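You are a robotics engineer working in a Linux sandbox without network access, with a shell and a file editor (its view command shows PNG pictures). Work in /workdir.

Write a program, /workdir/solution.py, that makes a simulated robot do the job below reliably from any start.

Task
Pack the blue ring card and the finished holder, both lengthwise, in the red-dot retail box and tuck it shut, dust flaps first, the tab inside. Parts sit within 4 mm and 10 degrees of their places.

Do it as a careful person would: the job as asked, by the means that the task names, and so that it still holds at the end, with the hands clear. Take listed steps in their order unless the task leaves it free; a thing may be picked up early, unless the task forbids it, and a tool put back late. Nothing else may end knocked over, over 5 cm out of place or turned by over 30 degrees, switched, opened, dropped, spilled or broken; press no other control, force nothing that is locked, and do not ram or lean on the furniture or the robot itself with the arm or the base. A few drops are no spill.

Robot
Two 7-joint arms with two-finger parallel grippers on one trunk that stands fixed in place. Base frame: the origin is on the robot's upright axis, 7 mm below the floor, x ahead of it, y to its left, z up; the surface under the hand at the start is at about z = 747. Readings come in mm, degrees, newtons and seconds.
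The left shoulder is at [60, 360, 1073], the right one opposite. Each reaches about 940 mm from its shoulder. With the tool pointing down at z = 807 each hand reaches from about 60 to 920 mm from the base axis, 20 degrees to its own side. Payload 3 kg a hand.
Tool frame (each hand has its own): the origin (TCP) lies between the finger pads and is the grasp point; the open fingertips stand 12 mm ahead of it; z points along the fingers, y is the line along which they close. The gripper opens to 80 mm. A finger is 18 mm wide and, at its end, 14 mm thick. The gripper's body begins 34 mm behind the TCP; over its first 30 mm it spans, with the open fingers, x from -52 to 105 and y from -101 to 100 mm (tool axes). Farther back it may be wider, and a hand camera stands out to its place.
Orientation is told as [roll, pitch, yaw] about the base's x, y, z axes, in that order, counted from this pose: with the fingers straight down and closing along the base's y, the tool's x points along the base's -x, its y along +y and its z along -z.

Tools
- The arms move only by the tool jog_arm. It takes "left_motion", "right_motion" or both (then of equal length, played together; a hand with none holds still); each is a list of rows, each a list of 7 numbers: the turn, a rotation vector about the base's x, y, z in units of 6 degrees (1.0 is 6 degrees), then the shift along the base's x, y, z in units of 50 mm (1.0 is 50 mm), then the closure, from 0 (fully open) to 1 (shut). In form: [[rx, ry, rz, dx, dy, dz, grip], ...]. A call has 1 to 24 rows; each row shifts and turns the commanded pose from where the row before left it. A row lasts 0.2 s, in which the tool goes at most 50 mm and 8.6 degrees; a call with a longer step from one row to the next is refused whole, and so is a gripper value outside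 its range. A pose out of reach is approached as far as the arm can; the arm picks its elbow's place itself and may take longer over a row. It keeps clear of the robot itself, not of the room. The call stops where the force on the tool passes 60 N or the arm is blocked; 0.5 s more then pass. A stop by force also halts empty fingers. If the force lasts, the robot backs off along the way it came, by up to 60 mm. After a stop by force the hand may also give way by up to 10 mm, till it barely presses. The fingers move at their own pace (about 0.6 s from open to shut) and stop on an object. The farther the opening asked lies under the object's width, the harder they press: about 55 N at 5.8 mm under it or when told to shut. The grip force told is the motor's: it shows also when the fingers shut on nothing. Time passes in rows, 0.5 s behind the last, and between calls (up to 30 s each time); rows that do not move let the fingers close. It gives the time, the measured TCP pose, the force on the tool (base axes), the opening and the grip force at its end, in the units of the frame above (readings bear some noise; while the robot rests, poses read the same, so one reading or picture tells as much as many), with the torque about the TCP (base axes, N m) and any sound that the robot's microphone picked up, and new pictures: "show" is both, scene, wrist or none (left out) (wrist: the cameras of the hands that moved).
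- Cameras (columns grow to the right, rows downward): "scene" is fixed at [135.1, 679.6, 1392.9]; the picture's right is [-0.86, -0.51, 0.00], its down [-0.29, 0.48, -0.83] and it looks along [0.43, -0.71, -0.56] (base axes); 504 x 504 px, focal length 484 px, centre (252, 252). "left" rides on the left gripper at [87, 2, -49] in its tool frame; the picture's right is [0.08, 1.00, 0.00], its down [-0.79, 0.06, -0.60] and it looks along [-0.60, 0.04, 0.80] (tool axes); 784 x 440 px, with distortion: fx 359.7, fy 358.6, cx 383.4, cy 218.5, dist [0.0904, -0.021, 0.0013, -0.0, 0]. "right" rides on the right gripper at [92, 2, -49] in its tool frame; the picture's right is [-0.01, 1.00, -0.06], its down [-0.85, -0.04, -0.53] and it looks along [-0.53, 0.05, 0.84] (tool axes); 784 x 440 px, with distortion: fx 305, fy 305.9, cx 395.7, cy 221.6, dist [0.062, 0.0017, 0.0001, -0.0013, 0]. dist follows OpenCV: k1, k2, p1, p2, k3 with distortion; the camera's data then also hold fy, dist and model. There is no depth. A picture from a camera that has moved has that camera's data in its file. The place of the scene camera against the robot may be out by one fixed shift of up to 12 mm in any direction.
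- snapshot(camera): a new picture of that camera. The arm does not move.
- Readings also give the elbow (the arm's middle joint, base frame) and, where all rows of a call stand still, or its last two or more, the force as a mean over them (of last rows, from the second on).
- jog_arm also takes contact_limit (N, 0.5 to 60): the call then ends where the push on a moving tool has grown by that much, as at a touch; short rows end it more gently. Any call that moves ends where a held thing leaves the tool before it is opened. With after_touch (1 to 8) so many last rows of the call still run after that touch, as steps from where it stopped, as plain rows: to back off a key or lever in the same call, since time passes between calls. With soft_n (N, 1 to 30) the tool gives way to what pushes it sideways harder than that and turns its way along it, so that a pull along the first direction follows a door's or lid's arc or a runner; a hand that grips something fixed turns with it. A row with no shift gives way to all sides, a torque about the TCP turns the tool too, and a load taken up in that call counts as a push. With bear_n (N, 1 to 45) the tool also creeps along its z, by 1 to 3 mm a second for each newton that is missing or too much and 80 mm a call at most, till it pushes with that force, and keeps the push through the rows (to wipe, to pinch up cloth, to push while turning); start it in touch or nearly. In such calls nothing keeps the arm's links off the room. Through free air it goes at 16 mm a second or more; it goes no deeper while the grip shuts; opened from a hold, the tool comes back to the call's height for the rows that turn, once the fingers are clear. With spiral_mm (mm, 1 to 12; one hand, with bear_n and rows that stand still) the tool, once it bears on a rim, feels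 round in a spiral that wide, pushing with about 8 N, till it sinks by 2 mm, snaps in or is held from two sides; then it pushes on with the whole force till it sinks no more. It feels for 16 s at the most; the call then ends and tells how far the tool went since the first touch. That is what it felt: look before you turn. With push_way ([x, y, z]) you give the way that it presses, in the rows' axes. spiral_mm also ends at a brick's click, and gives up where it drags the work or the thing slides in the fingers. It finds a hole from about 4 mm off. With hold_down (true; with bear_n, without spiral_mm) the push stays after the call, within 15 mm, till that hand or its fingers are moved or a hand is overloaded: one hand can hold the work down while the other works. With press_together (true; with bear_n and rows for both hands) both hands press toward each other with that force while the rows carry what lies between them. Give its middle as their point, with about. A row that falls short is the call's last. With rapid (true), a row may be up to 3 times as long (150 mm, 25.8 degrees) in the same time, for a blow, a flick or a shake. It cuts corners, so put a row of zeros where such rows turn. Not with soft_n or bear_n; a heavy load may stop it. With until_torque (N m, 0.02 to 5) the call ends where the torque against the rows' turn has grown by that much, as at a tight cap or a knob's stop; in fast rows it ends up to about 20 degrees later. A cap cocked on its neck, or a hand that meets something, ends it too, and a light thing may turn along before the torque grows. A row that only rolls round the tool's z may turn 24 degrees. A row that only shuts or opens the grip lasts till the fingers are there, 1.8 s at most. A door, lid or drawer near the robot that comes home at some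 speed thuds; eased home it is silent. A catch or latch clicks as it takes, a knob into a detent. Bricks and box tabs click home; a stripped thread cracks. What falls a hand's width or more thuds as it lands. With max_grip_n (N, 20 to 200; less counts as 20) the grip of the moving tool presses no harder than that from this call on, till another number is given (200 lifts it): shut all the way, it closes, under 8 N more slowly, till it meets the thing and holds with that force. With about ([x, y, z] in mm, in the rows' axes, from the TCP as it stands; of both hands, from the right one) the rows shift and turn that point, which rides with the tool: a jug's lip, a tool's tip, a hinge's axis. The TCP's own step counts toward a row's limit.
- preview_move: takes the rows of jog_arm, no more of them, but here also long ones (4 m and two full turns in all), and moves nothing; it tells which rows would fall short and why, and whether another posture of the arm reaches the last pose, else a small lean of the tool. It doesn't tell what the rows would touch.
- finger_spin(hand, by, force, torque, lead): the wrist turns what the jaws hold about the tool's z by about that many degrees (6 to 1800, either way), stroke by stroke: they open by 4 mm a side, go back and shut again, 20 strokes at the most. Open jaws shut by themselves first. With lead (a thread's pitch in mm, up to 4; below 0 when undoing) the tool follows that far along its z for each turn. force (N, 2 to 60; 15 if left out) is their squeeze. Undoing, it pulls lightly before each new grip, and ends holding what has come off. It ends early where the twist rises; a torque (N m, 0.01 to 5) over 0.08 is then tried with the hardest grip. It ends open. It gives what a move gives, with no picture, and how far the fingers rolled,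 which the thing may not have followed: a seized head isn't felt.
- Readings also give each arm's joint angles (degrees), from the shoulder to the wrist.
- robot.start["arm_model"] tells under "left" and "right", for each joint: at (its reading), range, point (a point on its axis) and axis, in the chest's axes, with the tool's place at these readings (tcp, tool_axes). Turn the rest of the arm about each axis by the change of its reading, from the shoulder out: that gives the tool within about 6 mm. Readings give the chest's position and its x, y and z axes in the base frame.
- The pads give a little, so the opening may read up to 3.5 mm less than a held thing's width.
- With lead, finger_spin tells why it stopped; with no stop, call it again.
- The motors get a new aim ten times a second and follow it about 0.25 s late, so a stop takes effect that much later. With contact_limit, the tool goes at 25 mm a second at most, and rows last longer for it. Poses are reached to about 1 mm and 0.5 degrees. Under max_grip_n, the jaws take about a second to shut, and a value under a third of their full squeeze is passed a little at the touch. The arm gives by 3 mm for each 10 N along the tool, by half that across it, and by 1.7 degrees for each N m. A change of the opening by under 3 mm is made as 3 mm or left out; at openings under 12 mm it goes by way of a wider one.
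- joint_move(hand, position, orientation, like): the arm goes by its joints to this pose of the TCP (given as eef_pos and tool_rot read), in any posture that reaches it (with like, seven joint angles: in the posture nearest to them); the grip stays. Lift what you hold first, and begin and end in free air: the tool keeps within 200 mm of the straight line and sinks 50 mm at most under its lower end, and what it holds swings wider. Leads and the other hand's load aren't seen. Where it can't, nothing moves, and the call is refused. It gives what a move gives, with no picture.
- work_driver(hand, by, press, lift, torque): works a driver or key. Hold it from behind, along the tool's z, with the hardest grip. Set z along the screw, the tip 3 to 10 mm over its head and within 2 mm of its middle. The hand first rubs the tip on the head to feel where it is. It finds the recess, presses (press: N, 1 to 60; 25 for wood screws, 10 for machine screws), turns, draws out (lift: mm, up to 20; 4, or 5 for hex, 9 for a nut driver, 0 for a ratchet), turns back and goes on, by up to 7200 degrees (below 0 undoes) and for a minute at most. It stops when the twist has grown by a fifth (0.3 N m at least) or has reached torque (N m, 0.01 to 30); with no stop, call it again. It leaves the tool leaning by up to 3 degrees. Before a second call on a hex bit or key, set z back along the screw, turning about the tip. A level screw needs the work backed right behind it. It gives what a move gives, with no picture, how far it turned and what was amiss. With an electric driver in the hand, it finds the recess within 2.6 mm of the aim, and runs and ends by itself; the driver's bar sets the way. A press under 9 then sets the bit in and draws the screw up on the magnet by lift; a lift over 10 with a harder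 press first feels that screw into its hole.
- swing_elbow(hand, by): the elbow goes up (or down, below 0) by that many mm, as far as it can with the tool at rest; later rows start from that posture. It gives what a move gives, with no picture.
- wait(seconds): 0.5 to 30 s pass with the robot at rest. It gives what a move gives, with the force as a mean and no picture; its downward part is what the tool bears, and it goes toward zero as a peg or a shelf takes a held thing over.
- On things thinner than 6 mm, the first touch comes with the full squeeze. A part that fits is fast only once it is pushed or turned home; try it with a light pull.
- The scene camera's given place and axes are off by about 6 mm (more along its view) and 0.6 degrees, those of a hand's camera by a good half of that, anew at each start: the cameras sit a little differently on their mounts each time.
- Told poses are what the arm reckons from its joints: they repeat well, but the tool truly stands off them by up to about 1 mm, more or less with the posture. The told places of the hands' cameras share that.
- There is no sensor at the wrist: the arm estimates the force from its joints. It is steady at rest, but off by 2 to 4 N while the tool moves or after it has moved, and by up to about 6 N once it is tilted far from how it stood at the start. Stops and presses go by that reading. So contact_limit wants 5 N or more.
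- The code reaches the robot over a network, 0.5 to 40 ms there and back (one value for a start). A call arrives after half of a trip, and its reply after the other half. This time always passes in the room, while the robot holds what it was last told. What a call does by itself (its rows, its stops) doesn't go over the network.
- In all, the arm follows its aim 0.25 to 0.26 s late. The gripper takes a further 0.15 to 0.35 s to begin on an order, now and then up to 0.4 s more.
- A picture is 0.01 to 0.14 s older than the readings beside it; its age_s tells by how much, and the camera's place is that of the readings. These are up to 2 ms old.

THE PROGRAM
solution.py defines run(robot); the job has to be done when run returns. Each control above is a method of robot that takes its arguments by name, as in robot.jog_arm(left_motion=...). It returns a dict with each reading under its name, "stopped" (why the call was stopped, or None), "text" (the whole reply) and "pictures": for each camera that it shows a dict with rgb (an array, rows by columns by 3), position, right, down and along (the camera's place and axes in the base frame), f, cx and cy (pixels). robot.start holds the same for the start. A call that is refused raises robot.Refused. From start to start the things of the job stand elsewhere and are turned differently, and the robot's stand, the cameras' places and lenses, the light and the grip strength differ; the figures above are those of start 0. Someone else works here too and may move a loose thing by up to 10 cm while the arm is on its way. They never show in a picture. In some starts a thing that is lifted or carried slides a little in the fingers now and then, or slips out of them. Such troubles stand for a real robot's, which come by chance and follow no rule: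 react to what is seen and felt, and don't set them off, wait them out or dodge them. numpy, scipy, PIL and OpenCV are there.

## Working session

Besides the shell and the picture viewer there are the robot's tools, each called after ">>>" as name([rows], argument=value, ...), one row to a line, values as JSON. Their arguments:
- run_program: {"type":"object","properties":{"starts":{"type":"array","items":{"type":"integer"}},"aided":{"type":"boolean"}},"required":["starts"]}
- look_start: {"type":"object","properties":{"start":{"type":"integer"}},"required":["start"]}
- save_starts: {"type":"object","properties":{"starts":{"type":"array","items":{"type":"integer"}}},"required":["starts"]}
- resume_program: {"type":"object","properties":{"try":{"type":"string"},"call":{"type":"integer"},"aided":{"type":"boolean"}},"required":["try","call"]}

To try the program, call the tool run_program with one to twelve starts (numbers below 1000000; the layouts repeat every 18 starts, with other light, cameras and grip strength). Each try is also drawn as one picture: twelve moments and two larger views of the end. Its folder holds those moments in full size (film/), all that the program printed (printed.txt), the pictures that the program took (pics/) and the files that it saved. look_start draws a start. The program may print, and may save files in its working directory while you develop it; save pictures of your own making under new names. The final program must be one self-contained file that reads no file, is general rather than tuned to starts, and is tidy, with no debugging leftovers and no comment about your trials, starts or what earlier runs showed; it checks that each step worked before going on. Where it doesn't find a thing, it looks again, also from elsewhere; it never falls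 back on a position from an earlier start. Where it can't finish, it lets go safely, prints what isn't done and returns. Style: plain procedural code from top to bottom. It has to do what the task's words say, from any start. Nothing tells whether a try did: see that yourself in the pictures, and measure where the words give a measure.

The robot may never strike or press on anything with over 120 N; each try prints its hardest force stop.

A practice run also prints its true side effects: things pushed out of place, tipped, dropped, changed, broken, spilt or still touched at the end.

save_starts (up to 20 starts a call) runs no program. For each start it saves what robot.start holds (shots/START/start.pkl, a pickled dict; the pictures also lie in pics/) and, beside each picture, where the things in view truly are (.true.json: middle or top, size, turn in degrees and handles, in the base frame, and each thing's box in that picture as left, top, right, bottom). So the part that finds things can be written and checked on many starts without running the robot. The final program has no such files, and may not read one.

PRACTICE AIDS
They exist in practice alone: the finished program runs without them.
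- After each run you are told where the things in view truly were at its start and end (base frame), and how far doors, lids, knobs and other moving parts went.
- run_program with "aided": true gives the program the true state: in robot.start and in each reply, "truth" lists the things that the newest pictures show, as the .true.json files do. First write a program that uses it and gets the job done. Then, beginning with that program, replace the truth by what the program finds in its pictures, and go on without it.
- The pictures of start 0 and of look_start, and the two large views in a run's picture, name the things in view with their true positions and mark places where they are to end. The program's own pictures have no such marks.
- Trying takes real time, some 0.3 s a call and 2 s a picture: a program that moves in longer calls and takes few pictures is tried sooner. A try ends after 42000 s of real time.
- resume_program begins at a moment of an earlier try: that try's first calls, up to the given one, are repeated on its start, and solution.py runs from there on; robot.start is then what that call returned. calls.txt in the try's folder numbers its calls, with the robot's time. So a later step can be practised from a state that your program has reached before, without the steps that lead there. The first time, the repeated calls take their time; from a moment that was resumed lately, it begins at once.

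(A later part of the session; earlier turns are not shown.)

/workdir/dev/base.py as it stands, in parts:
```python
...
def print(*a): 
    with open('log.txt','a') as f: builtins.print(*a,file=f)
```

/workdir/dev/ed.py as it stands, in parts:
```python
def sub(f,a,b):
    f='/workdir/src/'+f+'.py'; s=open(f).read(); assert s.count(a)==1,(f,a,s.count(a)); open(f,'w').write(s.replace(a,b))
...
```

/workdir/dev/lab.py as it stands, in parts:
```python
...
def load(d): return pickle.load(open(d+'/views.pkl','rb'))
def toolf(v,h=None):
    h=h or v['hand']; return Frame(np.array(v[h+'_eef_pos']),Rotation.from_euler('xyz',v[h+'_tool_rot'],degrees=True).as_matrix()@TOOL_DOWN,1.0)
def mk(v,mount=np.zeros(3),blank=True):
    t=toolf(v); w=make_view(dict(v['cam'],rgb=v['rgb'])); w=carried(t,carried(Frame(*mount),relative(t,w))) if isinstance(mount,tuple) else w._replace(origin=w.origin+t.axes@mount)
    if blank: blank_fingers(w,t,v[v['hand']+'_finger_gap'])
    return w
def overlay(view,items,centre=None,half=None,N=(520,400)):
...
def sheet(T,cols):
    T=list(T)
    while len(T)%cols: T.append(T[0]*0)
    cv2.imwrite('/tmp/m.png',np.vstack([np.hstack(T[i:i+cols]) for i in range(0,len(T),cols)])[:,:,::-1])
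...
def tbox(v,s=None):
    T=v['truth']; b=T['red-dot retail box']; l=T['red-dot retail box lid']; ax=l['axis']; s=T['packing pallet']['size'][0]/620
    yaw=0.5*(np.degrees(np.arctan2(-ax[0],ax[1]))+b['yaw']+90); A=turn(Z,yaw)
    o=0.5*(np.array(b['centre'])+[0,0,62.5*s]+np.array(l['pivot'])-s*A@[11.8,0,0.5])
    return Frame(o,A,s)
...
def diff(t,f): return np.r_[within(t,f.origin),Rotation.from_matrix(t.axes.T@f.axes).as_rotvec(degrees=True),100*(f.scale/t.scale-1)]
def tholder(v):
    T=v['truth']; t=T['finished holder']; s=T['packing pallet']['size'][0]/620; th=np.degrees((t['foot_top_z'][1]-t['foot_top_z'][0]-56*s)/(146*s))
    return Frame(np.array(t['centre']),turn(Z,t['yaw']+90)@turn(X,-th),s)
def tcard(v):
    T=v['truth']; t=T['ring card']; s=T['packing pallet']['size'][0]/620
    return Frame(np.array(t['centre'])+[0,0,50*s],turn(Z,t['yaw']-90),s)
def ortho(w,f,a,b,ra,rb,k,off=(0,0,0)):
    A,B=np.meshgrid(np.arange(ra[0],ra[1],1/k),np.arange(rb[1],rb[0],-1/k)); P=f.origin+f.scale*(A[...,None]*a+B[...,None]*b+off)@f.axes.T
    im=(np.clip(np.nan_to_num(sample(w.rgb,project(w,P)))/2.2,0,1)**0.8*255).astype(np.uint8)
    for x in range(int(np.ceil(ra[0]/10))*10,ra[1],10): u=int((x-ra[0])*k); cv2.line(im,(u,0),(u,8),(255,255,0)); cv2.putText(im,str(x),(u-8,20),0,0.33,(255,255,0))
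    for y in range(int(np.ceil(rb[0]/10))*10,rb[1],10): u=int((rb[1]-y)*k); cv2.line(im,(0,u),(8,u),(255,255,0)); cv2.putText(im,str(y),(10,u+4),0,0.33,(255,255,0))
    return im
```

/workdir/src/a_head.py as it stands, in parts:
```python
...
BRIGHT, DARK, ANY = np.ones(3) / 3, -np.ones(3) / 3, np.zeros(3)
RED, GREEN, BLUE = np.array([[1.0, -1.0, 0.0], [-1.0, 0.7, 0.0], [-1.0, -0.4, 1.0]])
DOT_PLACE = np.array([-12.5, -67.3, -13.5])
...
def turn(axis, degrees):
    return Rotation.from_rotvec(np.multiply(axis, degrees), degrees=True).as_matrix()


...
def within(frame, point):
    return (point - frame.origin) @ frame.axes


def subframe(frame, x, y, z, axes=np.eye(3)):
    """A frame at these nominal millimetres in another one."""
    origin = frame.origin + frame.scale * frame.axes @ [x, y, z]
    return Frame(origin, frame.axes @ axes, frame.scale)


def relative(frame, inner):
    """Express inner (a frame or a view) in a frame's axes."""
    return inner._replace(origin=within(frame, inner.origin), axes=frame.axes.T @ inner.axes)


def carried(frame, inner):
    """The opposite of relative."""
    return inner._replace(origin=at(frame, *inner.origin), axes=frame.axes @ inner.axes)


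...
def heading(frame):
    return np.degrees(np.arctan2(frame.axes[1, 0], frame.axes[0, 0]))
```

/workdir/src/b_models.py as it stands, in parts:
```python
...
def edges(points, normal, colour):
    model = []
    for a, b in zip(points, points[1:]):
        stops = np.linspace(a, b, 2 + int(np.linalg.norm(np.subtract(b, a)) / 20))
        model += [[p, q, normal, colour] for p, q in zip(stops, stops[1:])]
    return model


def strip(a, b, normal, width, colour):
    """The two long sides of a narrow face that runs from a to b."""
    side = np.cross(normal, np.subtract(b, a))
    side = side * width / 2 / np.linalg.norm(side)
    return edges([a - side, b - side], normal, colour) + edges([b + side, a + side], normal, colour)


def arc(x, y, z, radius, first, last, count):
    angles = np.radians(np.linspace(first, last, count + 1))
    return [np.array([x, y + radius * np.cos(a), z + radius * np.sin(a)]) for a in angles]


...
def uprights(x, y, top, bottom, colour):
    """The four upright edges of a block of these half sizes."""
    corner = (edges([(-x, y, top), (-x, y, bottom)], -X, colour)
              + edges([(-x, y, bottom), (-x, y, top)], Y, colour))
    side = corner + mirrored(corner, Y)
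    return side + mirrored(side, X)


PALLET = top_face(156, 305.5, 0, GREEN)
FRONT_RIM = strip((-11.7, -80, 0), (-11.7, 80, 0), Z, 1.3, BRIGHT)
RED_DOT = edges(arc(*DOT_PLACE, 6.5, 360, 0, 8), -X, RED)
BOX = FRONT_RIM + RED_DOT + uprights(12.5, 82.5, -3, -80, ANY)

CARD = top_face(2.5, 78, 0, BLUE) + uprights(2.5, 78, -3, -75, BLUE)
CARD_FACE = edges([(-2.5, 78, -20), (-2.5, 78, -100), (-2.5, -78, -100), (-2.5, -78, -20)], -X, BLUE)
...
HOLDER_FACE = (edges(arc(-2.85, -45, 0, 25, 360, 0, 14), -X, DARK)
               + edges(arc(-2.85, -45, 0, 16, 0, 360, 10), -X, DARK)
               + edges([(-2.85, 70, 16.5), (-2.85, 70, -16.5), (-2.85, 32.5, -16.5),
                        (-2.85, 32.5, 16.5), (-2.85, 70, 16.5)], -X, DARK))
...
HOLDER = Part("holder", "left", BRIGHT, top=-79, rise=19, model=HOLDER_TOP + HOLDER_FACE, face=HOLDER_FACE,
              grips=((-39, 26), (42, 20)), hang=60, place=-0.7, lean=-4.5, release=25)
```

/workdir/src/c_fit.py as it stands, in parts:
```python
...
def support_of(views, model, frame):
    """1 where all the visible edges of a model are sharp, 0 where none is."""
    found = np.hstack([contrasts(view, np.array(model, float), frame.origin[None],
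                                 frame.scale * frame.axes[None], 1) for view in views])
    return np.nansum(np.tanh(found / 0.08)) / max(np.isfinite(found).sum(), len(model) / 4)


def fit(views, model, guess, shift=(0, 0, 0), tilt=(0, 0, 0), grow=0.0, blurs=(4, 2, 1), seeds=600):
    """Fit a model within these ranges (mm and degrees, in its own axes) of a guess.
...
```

```bash
cd /workdir && cat dev/build.sh dev/wrap.py dev/sum.sh dev/lab.py dev/vw.py dev/tr.py dev/ed.py
```

```text
#!/bin/bash
# build.sh [clean]
cd /workdir; cat src/[a-z]_*.py > solution.py; [ "$1" = clean ] || cat dev/wrap.py >> solution.py; python -c "import runpy; runpy.run_path('solution.py')"; wc -l solution.py


# ===================== practice wrapper: logging only =====================
import pickle, sys, time
np.set_printoptions(precision=1,suppress=True,linewidth=200)
_S=dict(T={},views=[],calls=0)
def _log(*a):
    with open('log.txt','a') as f: print(*a,file=f)
def _truth(r):
    t=r.get('truth')
    if isinstance(t,dict): t=t.get('things',t)
    if t: _S['T'].update({x['name']:x for x in t})
def _tbox():
    T=_S['T']; b=T['red-dot retail box']; l=T['red-dot retail box lid']; ax=l['axis']; s=T['packing pallet']['size'][0]/620
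    A=turn(Z,0.5*(np.degrees(np.arctan2(-ax[0],ax[1]))+b['yaw']+90))
    return Frame(0.5*(np.array(b['centre'])+[0,0,62.5*s]+np.array(l['pivot'])-s*A@[11.8,0,0.5]),A,s)
def _state():
    T=_S['T']
    try: f=_tbox()
    except KeyError: return ''
    b=T['red-dot retail box']; out=f"box t{b['tilt']}"
    for n in('ring card','finished holder'):
        if n in T:
            d=(np.array(T[n]['centre'])-b['centre'])@f.axes; t=T[n]
            out+=f" | {n.split()[1]} {d[0]:.1f},{d[1]:.1f},{d[2]:.0f} t{t['tilt']} y{(t['yaw']-b['yaw']+180)%360-180:.0f} h{t['foot_top_z'][1]-t['foot_top_z'][0]-(100 if 'card' in n else 56)*f.scale:.0f}"
    g=lambda n:T.get('red-dot retail box '+n,{}).get('now',-1)
    return out+f" | L{g('left dust flap'):.0f} R{g('right dust flap'):.0f} lid {g('lid'):.0f} tab {g('tuck tab'):.0f}"
def _stack(): 
    f=sys._getframe(2); n=[]
    while f and f.f_code.co_name!='_run0':
        if f.f_code.co_name[0] not in '_<' and f.f_code.co_name not in('look','photograph','run','look_across','move','travel','settle','run_path'): n.append(f.f_code.co_name)
        f=f.f_back
    return n
class _Robot:
    def __init__(s,r): s.r=r; s.start=r.start; s.Refused=r.Refused; _truth(r.start)
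    def jog_arm(s,**k):
        r=s.r.jog_arm(**k); _truth(r); _S['calls']+=1; h='left' if 'left_motion' in k else 'right'; _S['r']=r
        with open('trace.txt','a') as f: print(_S['calls'],r['t'],(_stack()+['run'])[0],h[0],np.array(r[h+'_eef_pos']),np.array(r[h+'_tool_rot']),r[h+'_finger_gap'],np.array(r[h+'_contact_force']),_state(),r.get('heard',''),r['stopped'] or '',file=f)
        if 'out of reach' in r['text']: _log('REACH',_S['calls'],_stack()[:2],[v for a,v in r.items() if 'reach' in a])
        if r['stopped']: _log('STOPPED',_S['calls'],r['stopped'])
        return {a:b for a,b in r.items() if a!='truth'}
    def snapshot(s,camera):
        r=s.r.snapshot(camera=camera); _truth(r); _S['calls']+=1; c=dict(r['pictures'][camera]); rgb=c.pop('rgb')
        _stack()[0]!='calibrate' and _S['views'].append(dict(tag=_stack()[0],call=_S['calls'],hand=camera,cam=c,rgb=rgb,truth=dict(_S['T']),**{k:v for k,v in _S['r'].items() if k.endswith(('eef_pos','tool_rot','finger_gap'))}))
        return r
_fit=fit
def fit(views,model,guess,*a,**k):
    t=time.process_time(); f,q=_fit(views,model,guess,*a,**k); n=_stack(); e=''
    name=[a for a,b in globals().items() if b is model and a.isupper()]
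    try:
        b=_tbox(); r=relative(b,f)
        if n[0]!='mount_by_fingers': e=f"{r.origin} {Rotation.from_matrix(r.axes).as_euler('xyz',degrees=True)} s{100*(f.scale/b.scale-1):.1f}"
    except KeyError: pass
    _log(' ',_S['calls'],'<'.join(n[:2]),*name,f'{q:.2f}',e or f"{f.origin} {Rotation.from_matrix(f.axes).as_euler('xyz',degrees=True)} {f.scale:.3f}",f'{time.process_time()-t:.1f}s')
    return f,q
def _wrap(n):
    g=globals()[n]
    def _w(*a,**k):
        if isinstance(a[0],SimpleNamespace): _S['rig']=a[0]
        r=g(*a,**k); _log(_S['calls'],n,r if isinstance(r,(bool,np.bool_)) else np.round(r,1) if isinstance(r,(float,np.ndarray)) else '-' if r is None else '',_state()); return r
    globals()[n]=_w
for _n in('calibrate','bend_lid_back','pick','measure_held','lower_into_box','card_in_box','holder_in_box','stand_card_up','fold_flap','fence_box','stand_lid_up','lid_angle','let_go'): _wrap(_n)
_run0=run
def _vary(robot): pass
def run(robot):
    _vary(robot)
    try: _run0(_Robot(robot))
    finally:
        for v in _S['views']: v['mount']=tuple(_S['rig'].mount.get(v['hand']) or HERE) if 'rig' in _S else tuple(HERE)
        pickle.dump(_S['views'],open('views.pkl','wb'))
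#!/bin/bash
# sum.sh run-prefix : key lines of each log
for d in /workdir/runs/$1_*; do echo "== ${d##*/}"; grep -E "^[0-9]+ (lower_into_box|stand_card_up|stand_lid_up|lid_angle|let_go)|STOPPED|REACH" $d/log.txt | sed -E 's/ y-?1(79|80) / /; s/ \| holder -?[0-9]{2,3}\.[0-9],[^|]*//' | cut -c1-150; done
import glob,pickle,sys,time
for _f in sorted(glob.glob('/workdir/src/[a-z]_*.py')): exec(open(_f).read())
np.set_printoptions(precision=2,suppress=True,linewidth=170)
def load(d): return pickle.load(open(d+'/views.pkl','rb'))
def toolf(v,h=None):
    h=h or v['hand']; return Frame(np.array(v[h+'_eef_pos']),Rotation.from_euler('xyz',v[h+'_tool_rot'],degrees=True).as_matrix()@TOOL_DOWN,1.0)
def mk(v,mount=np.zeros(3),blank=True):
    t=toolf(v); w=make_view(dict(v['cam'],rgb=v['rgb'])); w=carried(t,carried(Frame(*mount),relative(t,w))) if isinstance(mount,tuple) else w._replace(origin=w.origin+t.axes@mount)
    if blank: blank_fingers(w,t,v[v['hand']+'_finger_gap'])
    return w
def overlay(view,items,centre=None,half=None,N=(520,400)):
    im=np.clip(view.rgb/2.2,0,1)**0.8*255
    P=np.vstack([f.origin+np.array(m)[:,:2].reshape(-1,3)@f.axes.T*f.scale for m,f in items]); uv=np.clip(project(view,P),0,[784,440])
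    c=(uv.min(0)+uv.max(0))/2; k=-max(((uv.max(0)-uv.min(0))+30)/N)
    M=np.array([[k,0,c[0]-k*N[0]/2],[0,k,c[1]-k*N[1]/2]])
    im=cv2.warpAffine(im.astype(np.uint8),M,N,flags=cv2.INTER_CUBIC|cv2.WARP_INVERSE_MAP)
    for m,f in items:
        m=np.array(m,float); con=contrasts(view,m,f.origin[None],f.axes[None]*f.scale,1)[0]
        q=(project(view,f.origin+m[:,:2]@f.axes.T*f.scale)-M[:,2])/k
        for (a,b),c in zip(q,con):
            a,b=a+.2*(b-a),b+.2*(a-b)
            if np.isfinite(c): cv2.line(im,tuple((a*16).astype(int).tolist()),tuple((b*16).astype(int).tolist()),(255,255,0) if c>0.025 else (255,0,0),1,cv2.LINE_AA,4)
    return im
def sheet(T,cols):
    T=list(T)
    while len(T)%cols: T.append(T[0]*0)
    cv2.imwrite('/tmp/m.png',np.vstack([np.hstack(T[i:i+cols]) for i in range(0,len(T),cols)])[:,:,::-1])
RUNS=sorted(glob.glob('/workdir/runs/010_*')+glob.glob('/workdir/runs/016_*'))
try: MF=pickle.load(open('/workdir/dev/mounts_f.pkl','rb'))
except Exception: MF={}
def tbox(v,s=None):
    T=v['truth']; b=T['red-dot retail box']; l=T['red-dot retail box lid']; ax=l['axis']; s=T['packing pallet']['size'][0]/620
    yaw=0.5*(np.degrees(np.arctan2(-ax[0],ax[1]))+b['yaw']+90); A=turn(Z,yaw)
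    o=0.5*(np.array(b['centre'])+[0,0,62.5*s]+np.array(l['pivot'])-s*A@[11.8,0,0.5])
    return Frame(o,A,s)
def views(d,L,tag,h=None): 
    V=[v for v in L if v['tag']==tag and h in(None,v['hand'])]; return V,[mk(v,MF[d,v['hand']][:3]) for v in V]
def diff(t,f): return np.r_[within(t,f.origin),Rotation.from_matrix(t.axes.T@f.axes).as_rotvec(degrees=True),100*(f.scale/t.scale-1)]
def tholder(v):
    T=v['truth']; t=T['finished holder']; s=T['packing pallet']['size'][0]/620; th=np.degrees((t['foot_top_z'][1]-t['foot_top_z'][0]-56*s)/(146*s))
    return Frame(np.array(t['centre']),turn(Z,t['yaw']+90)@turn(X,-th),s)
def tcard(v):
    T=v['truth']; t=T['ring card']; s=T['packing pallet']['size'][0]/620
    return Frame(np.array(t['centre'])+[0,0,50*s],turn(Z,t['yaw']-90),s)
def ortho(w,f,a,b,ra,rb,k,off=(0,0,0)):
    A,B=np.meshgrid(np.arange(ra[0],ra[1],1/k),np.arange(rb[1],rb[0],-1/k)); P=f.origin+f.scale*(A[...,None]*a+B[...,None]*b+off)@f.axes.T
    im=(np.clip(np.nan_to_num(sample(w.rgb,project(w,P)))/2.2,0,1)**0.8*255).astype(np.uint8)
    for x in range(int(np.ceil(ra[0]/10))*10,ra[1],10): u=int((x-ra[0])*k); cv2.line(im,(u,0),(u,8),(255,255,0)); cv2.putText(im,str(x),(u-8,20),0,0.33,(255,255,0))
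    for y in range(int(np.ceil(rb[0]/10))*10,rb[1],10): u=int((rb[1]-y)*k); cv2.line(im,(0,u),(8,u),(255,255,0)); cv2.putText(im,str(y),(10,u+4),0,0.33,(255,255,0))
    return im
import sys,pickle,glob,numpy as np,cv2
def load(d): return pickle.load(open(d+'/views.pkl','rb'))
if __name__=='__main__':
    # vw.py cols scale tag[:i],tag run run..
    cols=int(sys.argv[1]); sc=float(sys.argv[2]); T=[]
    for d in sys.argv[4:]:
        L=load(d)
        for t in sys.argv[3].split(','):
            t,*i=t.split(':'); V=[v for v in L if v['tag']==t]
            for v in ([V[int(i[0])]] if i else V):
                im=cv2.resize(v['rgb'][::-1,::-1,::-1].copy(),None,fx=sc,fy=sc,interpolation=cv2.INTER_AREA if sc<1 else cv2.INTER_CUBIC); cv2.putText(im,d[-7:]+' '+t,(3,12),0,0.45,(0,255,255)); T.append(im)
    while len(T)%cols: T.append(T[0]*0)
    cv2.imwrite('/tmp/m.png',np.vstack([np.hstack(T[i:i+cols]) for i in range(0,len(T),cols)]))
import sys,re,pickle
exec(open('/workdir/dev/lab.py').read()); np.set_printoptions(precision=1)
d='/workdir/runs/'+sys.argv[1]; b=tbox(load(d)[-1]); last=None
for l in open(d+'/trace.txt'):
    n=int(l.split()[0])
    if not int(sys.argv[2])<=n<=int(sys.argv[3]): continue
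    m=re.findall(r'\[(.*?)\]',l); p=within(b,np.array(m[0].split(),float)); st=l[l.index('box t'):].strip(); st=re.sub(r' y-?\d+ h-?\d+','',st)
    if st!=last: print(n,l.split()[2][:8],p,'F',m[2],st[4:])
    last=st
def sub(f,a,b):
    f='/workdir/src/'+f+'.py'; s=open(f).read(); assert s.count(a)==1,(f,a,s.count(a)); open(f,'w').write(s.replace(a,b))
def fn(f,name,new):
    """replace a whole function"""
    import re
    f='/workdir/src/'+f+'.py'; s=open(f).read(); m=re.search(r'^def '+name+r'\(.*?(?=^\S|\Z)',s[:],re.S|re.M) 
    i=s.index('def '+name+'('); m=re.search(r'^\S',s[i+4:].split('\n',1)[1],re.M); j=i+4+len(s[i+4:].split('\n',1)[0])+1+m.start() if m else len(s)
    open(f,'w').write(s[:i]+(new.strip('\n')+'\n\n\n' if new else '')+s[j:])
```

```bash
cd /workdir && grep -n -E "measure_held|holder_in_box|lower_into" runs/024_start30/log.txt runs/024_start35/log.txt | cut -c1-190; echo; grep -n -E "pick|fit_standing" runs/024_start31/log.txt | tail -32 | cut -c1-160
```

```text
runs/024_start30/log.txt:23:  140 measure_held<lower_into_box BOX 0.58 [-0.6 -0.2 -2. ] [ 0.  0. -0.] s-0.1 0.1s
runs/024_start30/log.txt:24:  140 measure_held<lower_into_box CARD_FACE 1.00 [  3.6   1.6 137.5] [-0.1  0.1 -0. ] s-0.1 0.0s
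runs/024_start30/log.txt:25:140 measure_held  box t0 | card 4.0,-0.1,149 t0 y-180 h0 | holder -82.0,187.2,-37 t91 y-110 h9 | L92 R92 lid 140 tab 11
runs/024_start30/log.txt:26:145 lower_into_box - box t0 | card 6.0,-1.2,-10 t0 y-180 h0 | holder -82.0,187.2,-37 t91 y-110 h9 | L92 R92 lid 140 tab 11
runs/024_start30/log.txt:45:  195 measure_held<lower_into_box BOX 0.28 [-0.5  0.2 -3.8] [0. 0. 0.] s-0.1 0.1s
runs/024_start30/log.txt:46:  195 measure_held<lower_into_box HOLDER_FACE 1.00 [-2.4  1.4 66.8] [-3.8  0.1 -0.2] s-0.1 0.1s
runs/024_start30/log.txt:47:  198 measure_held<lower_into_box BOX 0.19 [-0.5  0.1 -3.8] [0. 0. 0.] s-0.1 0.1s
runs/024_start30/log.txt:48:  198 measure_held<lower_into_box HOLDER_FACE 1.00 [-2.5  2.  66.9] [-3.9  0.1 -0.2] s-0.1 0.1s
runs/024_start30/log.txt:49:REACH 199 ['measure_held', 'lower_into_box'] ['row 3 (row 3: the arm would meet the other arm; short by 8.0 mm and 3.0 degrees)']
runs/024_start30/log.txt:50:  201 measure_held<lower_into_box BOX 0.24 [-0.5  0.2 -4.2] [0. 0. 0.] s-0.1 0.1s
runs/024_start30/log.txt:51:  201 measure_held<lower_into_box HOLDER_FACE 0.90 [-2.5  1.4 67.2] [-3.9  0.1 -0.2] s-0.1 0.1s
runs/024_start30/log.txt:53:  214 holder_in_box<shows HOLDER_TOP 0.87 [ -1.3   5.3 -96.5] [-3.3  0.   0. ] s-0.1 0.0s
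runs/024_start30/log.txt:54:214 holder_in_box False box t0 | card 6.0,-1.2,-10 t0 y-180 h0 | holder -83.0,188.2,-37 t91 y-110 h9 | L91 R91 lid 140 tab 12
runs/024_start30/log.txt:55:  220 holder_in_box<shows HOLDER_TOP 0.85 [ -2.8  -1.  -96.1] [-3.3 -0.  -0.1] s-0.1 0.0s
runs/024_start30/log.txt:56:220 holder_in_box False box t0 | card 6.0,-1.2,-10 t0 y-180 h0 | holder -83.0,188.2,-37 t91 y-110 h9 | L91 R91 lid 140 tab 12
runs/024_start30/log.txt:57:  220 holder_in_box<shows HOLDER_TOP 0.85 [  0.1   4.1 -96.4] [-3.3  0.   0.4] s-0.1 0.0s
runs/024_start30/log.txt:58:220 holder_in_box False box t0 | card 6.0,-1.2,-10 t0 y-180 h0 | holder -83.0,188.2,-37 t91 y-110 h9 | L91 R91 lid 140 tab 12
runs/024_start30/log.txt:73:  250 measure_held<lower_into_box BOX 0.30 [-0.4  0.3 -3.9] [ 0.  0. -0.] s-0.1 0.1s
runs/024_start30/log.txt:74:  250 measure_held<lower_into_box HOLDER_FACE 1.00 [-3.2  1.9 67.9] [-3.7  0.1  0.1] s-0.1 0.1s
runs/024_start30/log.txt:75:  253 measure_held<lower_into_box BOX 0.20 [-0.4 -0.3 -3.7] [ 0.  0. -0.] s-0.1 0.1s
runs/024_start30/log.txt:76:  253 measure_held<lower_into_box HOLDER_FACE 1.00 [-3.2  2.2 67.9] [-4.   0.1  0.1] s-0.1 0.1s
runs/024_start30/log.txt:77:REACH 254 ['measure_held', 'lower_into_box'] ['row 3 (row 3: the arm would meet the other arm; short by 14.0 mm and 6.0 degrees)']
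runs/024_start30/log.txt:78:  256 measure_held<lower_into_box BOX 0.20 [-0.4  0.2 -4. ] [ 0.  0. -0.] s-0.1 0.1s
runs/024_start30/log.txt:79:  256 measure_held<lower_into_box HOLDER_FACE 0.88 [-3.2  1.6 68.3] [-4.1  0.1  0.1] s-0.1 0.1s
runs/024_start30/log.txt:81:  269 holder_in_box<shows HOLDER_TOP 0.87 [ -1.5   5.1 -96.6] [-3.3  0.   0.2] s-0.1 0.0s
runs/024_start30/log.txt:82:269 holder_in_box False box t0 | card 6.0,-1.2,-10 t0 y-180 h0 | holder -84.0,188.3,-37 t91 y-110 h9 | L91 R91 lid 140 tab 12
runs/024_start30/log.txt:83:  275 holder_in_box<shows HOLDER_TOP 0.84 [ -2.9  -0.5 -96.3] [-3.3 -0.  -0.1] s-0.1 0.0s
runs/024_start30/log.txt:84:275 holder_in_box False box t0 | card 6.0,-1.2,-10 t0 y-180 h0 | holder -84.0,188.3,-37 t91 y-110 h9 | L91 R91 lid 140 tab 12
runs/024_start30/log.txt:85:  275 holder_in_box<shows HOLDER_TOP 0.87 [ -0.2   4.2 -96.5] [-3.3 -0.  -0.1] s-0.1 0.0s
runs/024_start30/log.txt:86:275 holder_in_box False box t0 | card 6.0,-1.2,-10 t0 y-180 h0 | holder -84.0,188.3,-37 t91 y-110 h9 | L91 R91 lid 140 tab 12
runs/024_start30/log.txt:101:  305 measure_held<lower_into_box BOX 0.31 [-0.4  0.2 -4.3] [0. 0. 0.] s-0.1 0.1s
runs/024_start30/log.txt:102:  305 measure_held<lower_into_box HOLDER_FACE 1.00 [-3.4  1.3 67.8] [-3.7  0.1 -0. ] s-0.1 0.1s
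runs/024_start30/log.txt:103:  308 measure_held<lower_into_box BOX 0.20 [-0.4 -0.1 -3.6] [0. 0. 0.] s-0.1 0.1s
runs/024_start30/log.txt:104:  308 measure_held<lower_into_box HOLDER_FACE 1.00 [-3.5  1.6 67.4] [-3.7  0.1 -0. ] s-0.1 0.1s
runs/024_start30/log.txt:105:REACH 309 ['measure_held', 'lower_into_box'] ['row 3 (row 3: the arm would meet the other arm; short by 12.0 mm and 5.0 degrees)']
runs/024_start30/log.txt:106:  311 measure_held<lower_into_box BOX 0.24 [-0.4  0.  -4.1] [0. 0. 0.] s-0.1 0.1s
runs/024_start30/log.txt:107:  311 measure_held<lower_into_box HOLDER_FACE 0.81 [-3.6  1.1 67.4] [-3.6  0.1 -0. ] s-0.1 0.1s
runs/024_start30/log.txt:109:  324 holder_in_box<shows HOLDER_TOP 0.66 [ -1.8   5.  -96.9] [-3.3  0.   0.2] s-0.1 0.0s
runs/024_start30/log.txt:110:324 holder_in_box False box t0 | card 6.0,-1.2,-10 t0 y-180 h0 | holder -84.0,188.3,-37 t91 y-110 h9 | L91 R91 lid 140 tab 12
runs/024_start30/log.txt:111:  330 holder_in_box<shows HOLDER_TOP 0.54 [ -3.6  -4.8 -96.3] [-3.3  0.   0.4] s-0.1 0.0s
runs/024_start30/log.txt:112:330 holder_in_box True box t0 | card 6.0,-1.2,-10 t0 y-180 h0 | holder -84.0,188.3,-37 t91 y-110 h9 | L91 R91 lid 140 tab 12
runs/024_start35/log.txt:23:  140 measure_held<lower_into_box BOX 0.80 [-0.9  0.7 -0.6] [0.  0.  0.2] s-0.0 0.1s
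runs/024_start35/log.txt:24:  140 measure_held<lower_into_box CARD_FACE 1.00 [  3.4   1.9 136.3] [-0.1 -0.1  0.4] s-0.0 0.0s
runs/024_start35/log.txt:25:140 measure_held  box t0 | card 4.0,-0.4,148 t0 y-180 h1 | holder -86.1,188.8,-35 t91 y130 h7 | L92 R92 lid 139 tab 11
runs/024_start35/log.txt:26:145 lower_into_box - box t0 | card 6.0,-0.6,-9 t1 y-180 h1 | holder -86.1,188.8,-35 t91 y130 h7 | L92 R92 lid 138 tab 11
runs/024_start35/log.txt:45:  196 measure_held<lower_into_box BOX 0.35 [-0.3  0.6 -2.3] [0.  0.  0.2] s-0.0 0.1s
runs/024_start35/log.txt:46:  196 measure_held<lower_into_box HOLDER_FACE 0.93 [-3.5 -1.  67.6] [-3.9  0.   0.5] s-0.0 0.1s
runs/024_start35/log.txt:47:  199 measure_held<lower_into_box BOX 0.35 [-0.3  1.4 -2.3] [0.  0.  0.2] s-0.0 0.1s
runs/024_start35/log.txt:48:  199 measure_held<lower_into_box HOLDER_FACE 0.98 [-3.5 -1.8 68. ] [-4.   0.   0.5] s-0.0 0.1s
runs/024_start35/log.txt:49:  202 measure_held<lower_into_box BOX 0.22 [-0.3  0.8 -5. ] [0.  0.  0.2] s-0.0 0.1s
runs/024_start35/log.txt:50:  202 measure_held<lower_into_box HOLDER_FACE 0.92 [-3.5 -0.8 70.6] [-4.2  0.   0.5] s-0.0 0.1s
runs/024_start35/log.txt:52:  216 holder_in_box<shows HOLDER_TOP 0.75 [ -0.3   1.7 -91.6] [-3.3  0.   0.3] s-0.0 0.0s
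runs/024_start35/log.txt:53:216 holder_in_box False box t0 | card 6.0,-0.6,-9 t0 y-180 h1 | holder -85.2,187.7,-35 t91 y131 h7 | L91 R91 lid 138 tab 12
runs/024_start35/log.txt:54:  222 holder_in_box<shows HOLDER_TOP 0.67 [ -2.4   4.7 -91.8] [-3.3  0.1  1.4] s-0.0 0.0s
runs/024_start35/log.txt:55:222 holder_in_box True box t0 | card 6.0,-0.6,-9 t0 y-180 h1 | holder -85.2,187.7,-35 t91 y131 h7 | L91 R91 lid 138 tab 12

45:  198 fit_standing<find_part 0.71 [-115.2  203.5  -94.7] [ 3.5 -0.  94.5] s-0.1 0.3s
46:  198 fit_standing<find_part 0.44 [-92.2 206.2 -96.5] [  3.4   0.  -86.6] s-0.1 0.3s
47:  198 fit_standing<find_part 0.35 [-92.1 205.4 -96.5] [ 2.1 -0.  94.3] s-0.1 0.3s
48:  198 fit_standing<find_part 0.41 [-138.6  202.3  -96.4] [ -3.5   0.  -85.2] s-0.1 0.3s
49:  198 fit_standing<find_part 0.41 [-138.6  201.7  -96.1] [ 3.5 -0.  94.9] s-0.1 0.3s
50:  198 fit_standing<find_part 0.22 [ 69.9 183.9 -96.5] [-3.3  0.3 10. ] s-0.1 0.3s
51:  198 fit_standing<find_part 0.76 [ 56.7 193.  -92.8] [  -0.3    0.  -177.3] s-0.1 0.3s
52:  207 fit_standing<find_part 0.91 [-116.   204.   -93.4] [ -3.4   0.  -85.3] s-0.1 0.3s
53:  207 fit_standing<find_part 0.73 [-118.9  203.3  -93.4] [ 6.1 -0.  94.7] s-0.1 0.3s
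54:  212 pick<pack 0.29 [-115.9  203.1  -93.4] [ -3.4   0.2 -82.3] s-0.1 0.1s
55:  222 fit_standing<find_part 0.89 [-115.4  203.8  -93.5] [ -2.5   0.  -85.3] s-0.1 0.3s
56:  222 fit_standing<find_part 0.71 [-115.   203.4  -94.3] [ 3.5 -0.  94.5] s-0.1 0.3s
57:  222 fit_standing<find_part 0.40 [-92.2 205.9 -95.4] [  1.3   0.  -86.3] s-0.1 0.3s
58:  222 fit_standing<find_part 0.34 [-92.1 205.5 -96.5] [ 3.5 -0.  94.4] s-0.1 0.3s
59:  222 fit_standing<find_part 0.41 [-138.6  202.1  -96.1] [ -3.5   0.  -85.2] s-0.1 0.3s
60:  222 fit_standing<find_part 0.42 [-138.6  201.5  -96.5] [ 3.5 -0.  94.8] s-0.1 0.3s
61:  222 fit_standing<find_part 0.24 [ 69.9 184.  -96.5] [-3.4  0.4 10. ] s-0.1 0.3s
62:  222 fit_standing<find_part 0.76 [ 58.2 191.2 -94.4] [   1.3   -0.  -178.6] s-0.1 0.3s
63:  231 fit_standing<find_part 0.93 [-115.9  204.   -93.6] [ -3.4   0.  -85.3] s-0.1 0.3s
64:  231 fit_standing<find_part 0.73 [-118.7  203.4  -94. ] [ 6.  -0.  94.6] s-0.1 0.3s
65:  236 pick<pack 0.26 [-115.8  203.2  -93.6] [ -3.4   0.2 -82.3] s-0.1 0.1s
66:  246 fit_standing<find_part 0.88 [-115.4  203.8  -93.6] [ -2.2   0.  -85.3] s-0.1 0.3s
67:  246 fit_standing<find_part 0.71 [-115.5  203.4  -94.3] [ 3.5 -0.  94.4] s-0.1 0.3s
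68:  246 fit_standing<find_part 0.44 [-92.1 205.9 -96.5] [  3.5   0.  -86.5] s-0.1 0.3s
69:  246 fit_standing<find_part 0.33 [-91.9 205.  -96.5] [ 1.4 -0.  94.2] s-0.1 0.2s
70:  246 fit_standing<find_part 0.41 [-138.6  202.1  -96.3] [ -3.4   0.  -85.2] s-0.1 0.3s
71:  246 fit_standing<find_part 0.42 [-138.6  201.6  -95.9] [ 3.5 -0.  94.6] s-0.1 0.3s
72:  246 fit_standing<find_part 0.24 [ 69.2 184.1 -96. ] [ 1.7 -0.2 14. ] s-0.1 0.3s
73:  246 fit_standing<find_part 0.74 [ 57.6 192.5 -93.9] [  -0.2    0.  -177.4] s-0.1 0.3s
74:  255 fit_standing<find_part 0.93 [-116.   204.   -93.6] [ -3.3   0.  -85.3] s-0.1 0.3s
75:  255 fit_standing<find_part 0.73 [-118.2  203.5  -94.2] [ 5.7 -0.  94.6] s-0.1 0.3s
76:  260 pick<pack 0.34 [-116.   204.   -93.6] [ -3.3   0.2 -82.3] s-0.1 0.1s
```

```bash
cd /workdir && cat > /tmp/a.py <<'E'
exec(open('/workdir/dev/lab.py').read())
T=[]
for d,tag,idx in (('024_start30','measure_held',(0,1)),('024_start35','measure_held',(1,)),('024_start31','pick',(1,))):
    L=load('runs/'+d); V=[v for v in L if v['tag']==tag]
    for i in idx:
        v=V[i]; w=mk(v,v['mount'])
        if tag=='pick': T.append(overlay(w,[(HOLDER.model,tholder(v))]))
        else: T.append(overlay(w,[(BOX,tbox(v))]))
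sheet(T,2)
E
python /tmp/a.py
```

```text
(no output)
```

View /tmp/m.png

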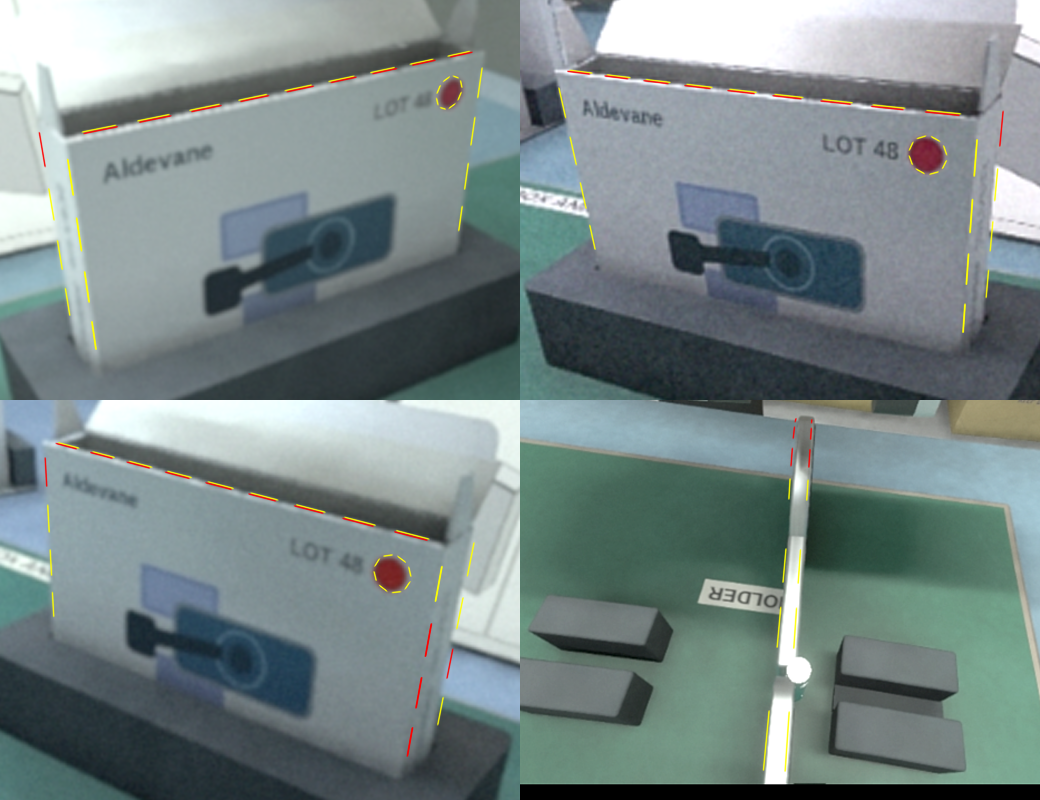

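```bash
cd /workdir && python - <<'E'
exec(open('/workdir/dev/ed.py').read())
sub('b_models','''FRONT_RIM = strip((-11.7, -80, 0), (-11.7, 80, 0), Z, 1.3, BRIGHT)
RED_DOT = edges(arc(*DOT_PLACE, 6.5, 360, 0, 8), -X, RED)
BOX = FRONT_RIM + RED_DOT + uprights(12.5, 82.5, -3, -80, ANY)
''','''RED_DOT = edges(arc(*DOT_PLACE, 6.5, 360, 0, 8), -X, RED)
BOX_FRONT = edges([(-11.05, -80, 0), (-11.05, 80, 0)], Z, BRIGHT) + RED_DOT + uprights(12.5, 82.5, -3, -80, ANY)
BOX = BOX_FRONT + edges([(-12.35, 80, 0), (-12.35, -80, 0)], Z, BRIGHT)
''')
E
cat > /tmp/a.py <<'E'
exec(open('/workdir/dev/lab.py').read())
for d in sorted(glob.glob('runs/024_*')):
    L=load(d); V=[v for v in L if v['tag']=='measure_held']
    for v in V[:4]:
        w=mk(v,v['mount']); b=tbox(v)
        f,q=fit([w],BOX_FRONT,b,shift=(0,6,6))
        w2=carried(b,relative(f,w))
        card=v['hand']=='left'
        t=tcard(v) if card else tholder(v)
        if card and abs(heading(t))>90: t=subframe(t,0,0,0,turn(Z,180))
        g,r=fit([w2],CARD_FACE if card else HOLDER_FACE,t,shift=(0,16,20),tilt=(18,0,0),seeds=3000)
        g0,r=fit([w],CARD_FACE if card else HOLDER_FACE,t,shift=(0,16,20),tilt=(18,0,0),seeds=3000)
        print(d[-2:],v['hand'][0],diff(b,f)[:3],round(q,2),diff(t,g)[:4],round(r,2),diff(t,g0)[:3],within(b,t.origin))
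L=load('runs/024_start31'); V=[v for v in L if v['tag']=='pick']; v=V[1]; w=mk(v,v['mount']); t=tholder(v); b=tbox(v)
print(relative(b,t).origin,heading(relative(b,t)),support_of([w],HOLDER.model,t))
for bl in((4,2,1),(2,1),(1,)):
    f,q=fit([w],HOLDER.model,t,shift=(5,0,0),tilt=(0,0,3),blurs=bl); print(diff(t,f),q)
E
python /tmp/a.py
```

```text
30 l [ 0.   -0.5  -0.41] 0.88 [ 0.    1.51 -0.3  -0.06] 1.0 [-0.    0.94 -0.75] [  3.82  -0.42 136.79]
30 r [-0.    0.2  -0.14] 0.82 [-0.    0.76 -0.12  0.49] 1.0 [ 0.    1.07 -0.45] [-3.18 -0.16 64.35]
30 r [ 0.    0.99 -0.22] 0.71 [ 0.   -0.53 -0.31  0.34] 1.0 [-0.    0.44 -0.44] [-3.14  0.84 64.35]
30 r [-0.    0.61  0.13] 0.77 [-0.   -0.2  -0.73  0.28] 0.91 [ 0.   -0.04 -0.48] [-3.14  0.84 64.35]
31 l [-0.   -0.59  0.08] 0.91 [-0.    2.94 -0.04 -0.69] 1.0 [-0.    2.34  0.05] [  5.02  -0.97 136.43]
32 l [-0.   -1.61  0.86] 0.91 [ 0.    1.33  0.32 -0.01] 1.0 [-0.   -0.19  1.15] [  5.37   0.54 135.75]
32 r [ 0.   -1.49  1.  ] 0.73 [ 0.    0.71 -0.77  0.28] 0.99 [-0.   -0.83  0.22] [-2.78 -0.74 64.4 ]
33 l [-0.   -0.21  0.86] 0.91 [ 0.    2.33  0.22 -0.58] 1.0 [-0.    2.15  1.11] [  4.    -0.03 136.21]
33 l [ 0.   -0.22  0.58] 0.92 [ 0.    3.61  0.35 -0.56] 1.0 [0.   3.36 0.93] [  4.    -0.03 136.21]
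33 r [-0.   -0.72 -0.53] 0.72 [0.   1.25 0.15 0.53] 0.87 [ 0.    0.69 -0.84] [-1.98 -1.14 66.6 ]
35 l [ 0.    0.28 -0.02] 0.9 [-0.    1.63  0.18 -0.13] 1.0 [0.   1.97 0.16] [  3.97  -0.34 136.24]
35 r [-0.    0.39 -0.44] 0.72 [ 0.    0.27 -0.63  0.76] 0.93 [ 0.    0.57 -0.91] [-3.1  -0.62 66.55]
35 r [-0.    1.27 -0.17] 0.75 [ 0.   -0.59 -0.35  0.48] 0.97 [-0.    0.7  -0.54] [-3.1  -0.62 66.55]
35 r [-0.   -0.05 -0.41] 0.72 [ 0.    0.89 -0.27  0.19] 0.91 [-0.    0.82 -0.8 ] [-3.1  -0.62 66.55]
36 l [-0.   -0.29  0.47] 0.9 [ 0.    1.32 -0.14 -0.55] 1.0 [0.   1.05 0.32] [  4.8   -0.99 136.69]
36 r [-0.   -0.65  1.11] 0.75 [ 0.   -0.31 -0.98  0.68] 0.89 [ 0.   -0.98  0.19] [-4.2   0.05 66.5 ]
[-114.69  203.42  -93.75] -84.93120261305587 0.3996765388088442
[ 0.41  0.    0.    0.   -0.    2.55  0.  ] 0.37108308938820095
[-0.64 -0.   -0.    0.    0.   -0.02  0.  ] 0.49382702414847096
[-0.64 -0.   -0.    0.    0.   -0.02  0.  ] 0.4938270241493143
```

```bash
cd /workdir && cat > /tmp/a.py <<'E'
exec(open('/workdir/dev/lab.py').read())
T=[]
for d in sorted(glob.glob('runs/024_*')):
    L=load(d); V=[v for v in L if v['tag']=='measure_box' and v['hand']=='left']
    got={}
    for v in V:
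        b=tbox(v); x=within(b,toolf(v).origin)[0]
        if abs(x)<10:
            inside=abs(within(b,tholder(v).origin)[1])<30
            got.setdefault(inside,v)
    if len(got)<2: continue
    for k in (False,True):
        v=got[k]; w=mk(v,v['mount']); b=tbox(v)
        im=ortho(w,b,Y,X,(-130,90),(-22,22),3,(0,0,-80)); T.append(np.clip(im*1.5,0,255).astype(np.uint8))
sheet(T,2)
E
python /tmp/a.py
```

```text
(no output)
```

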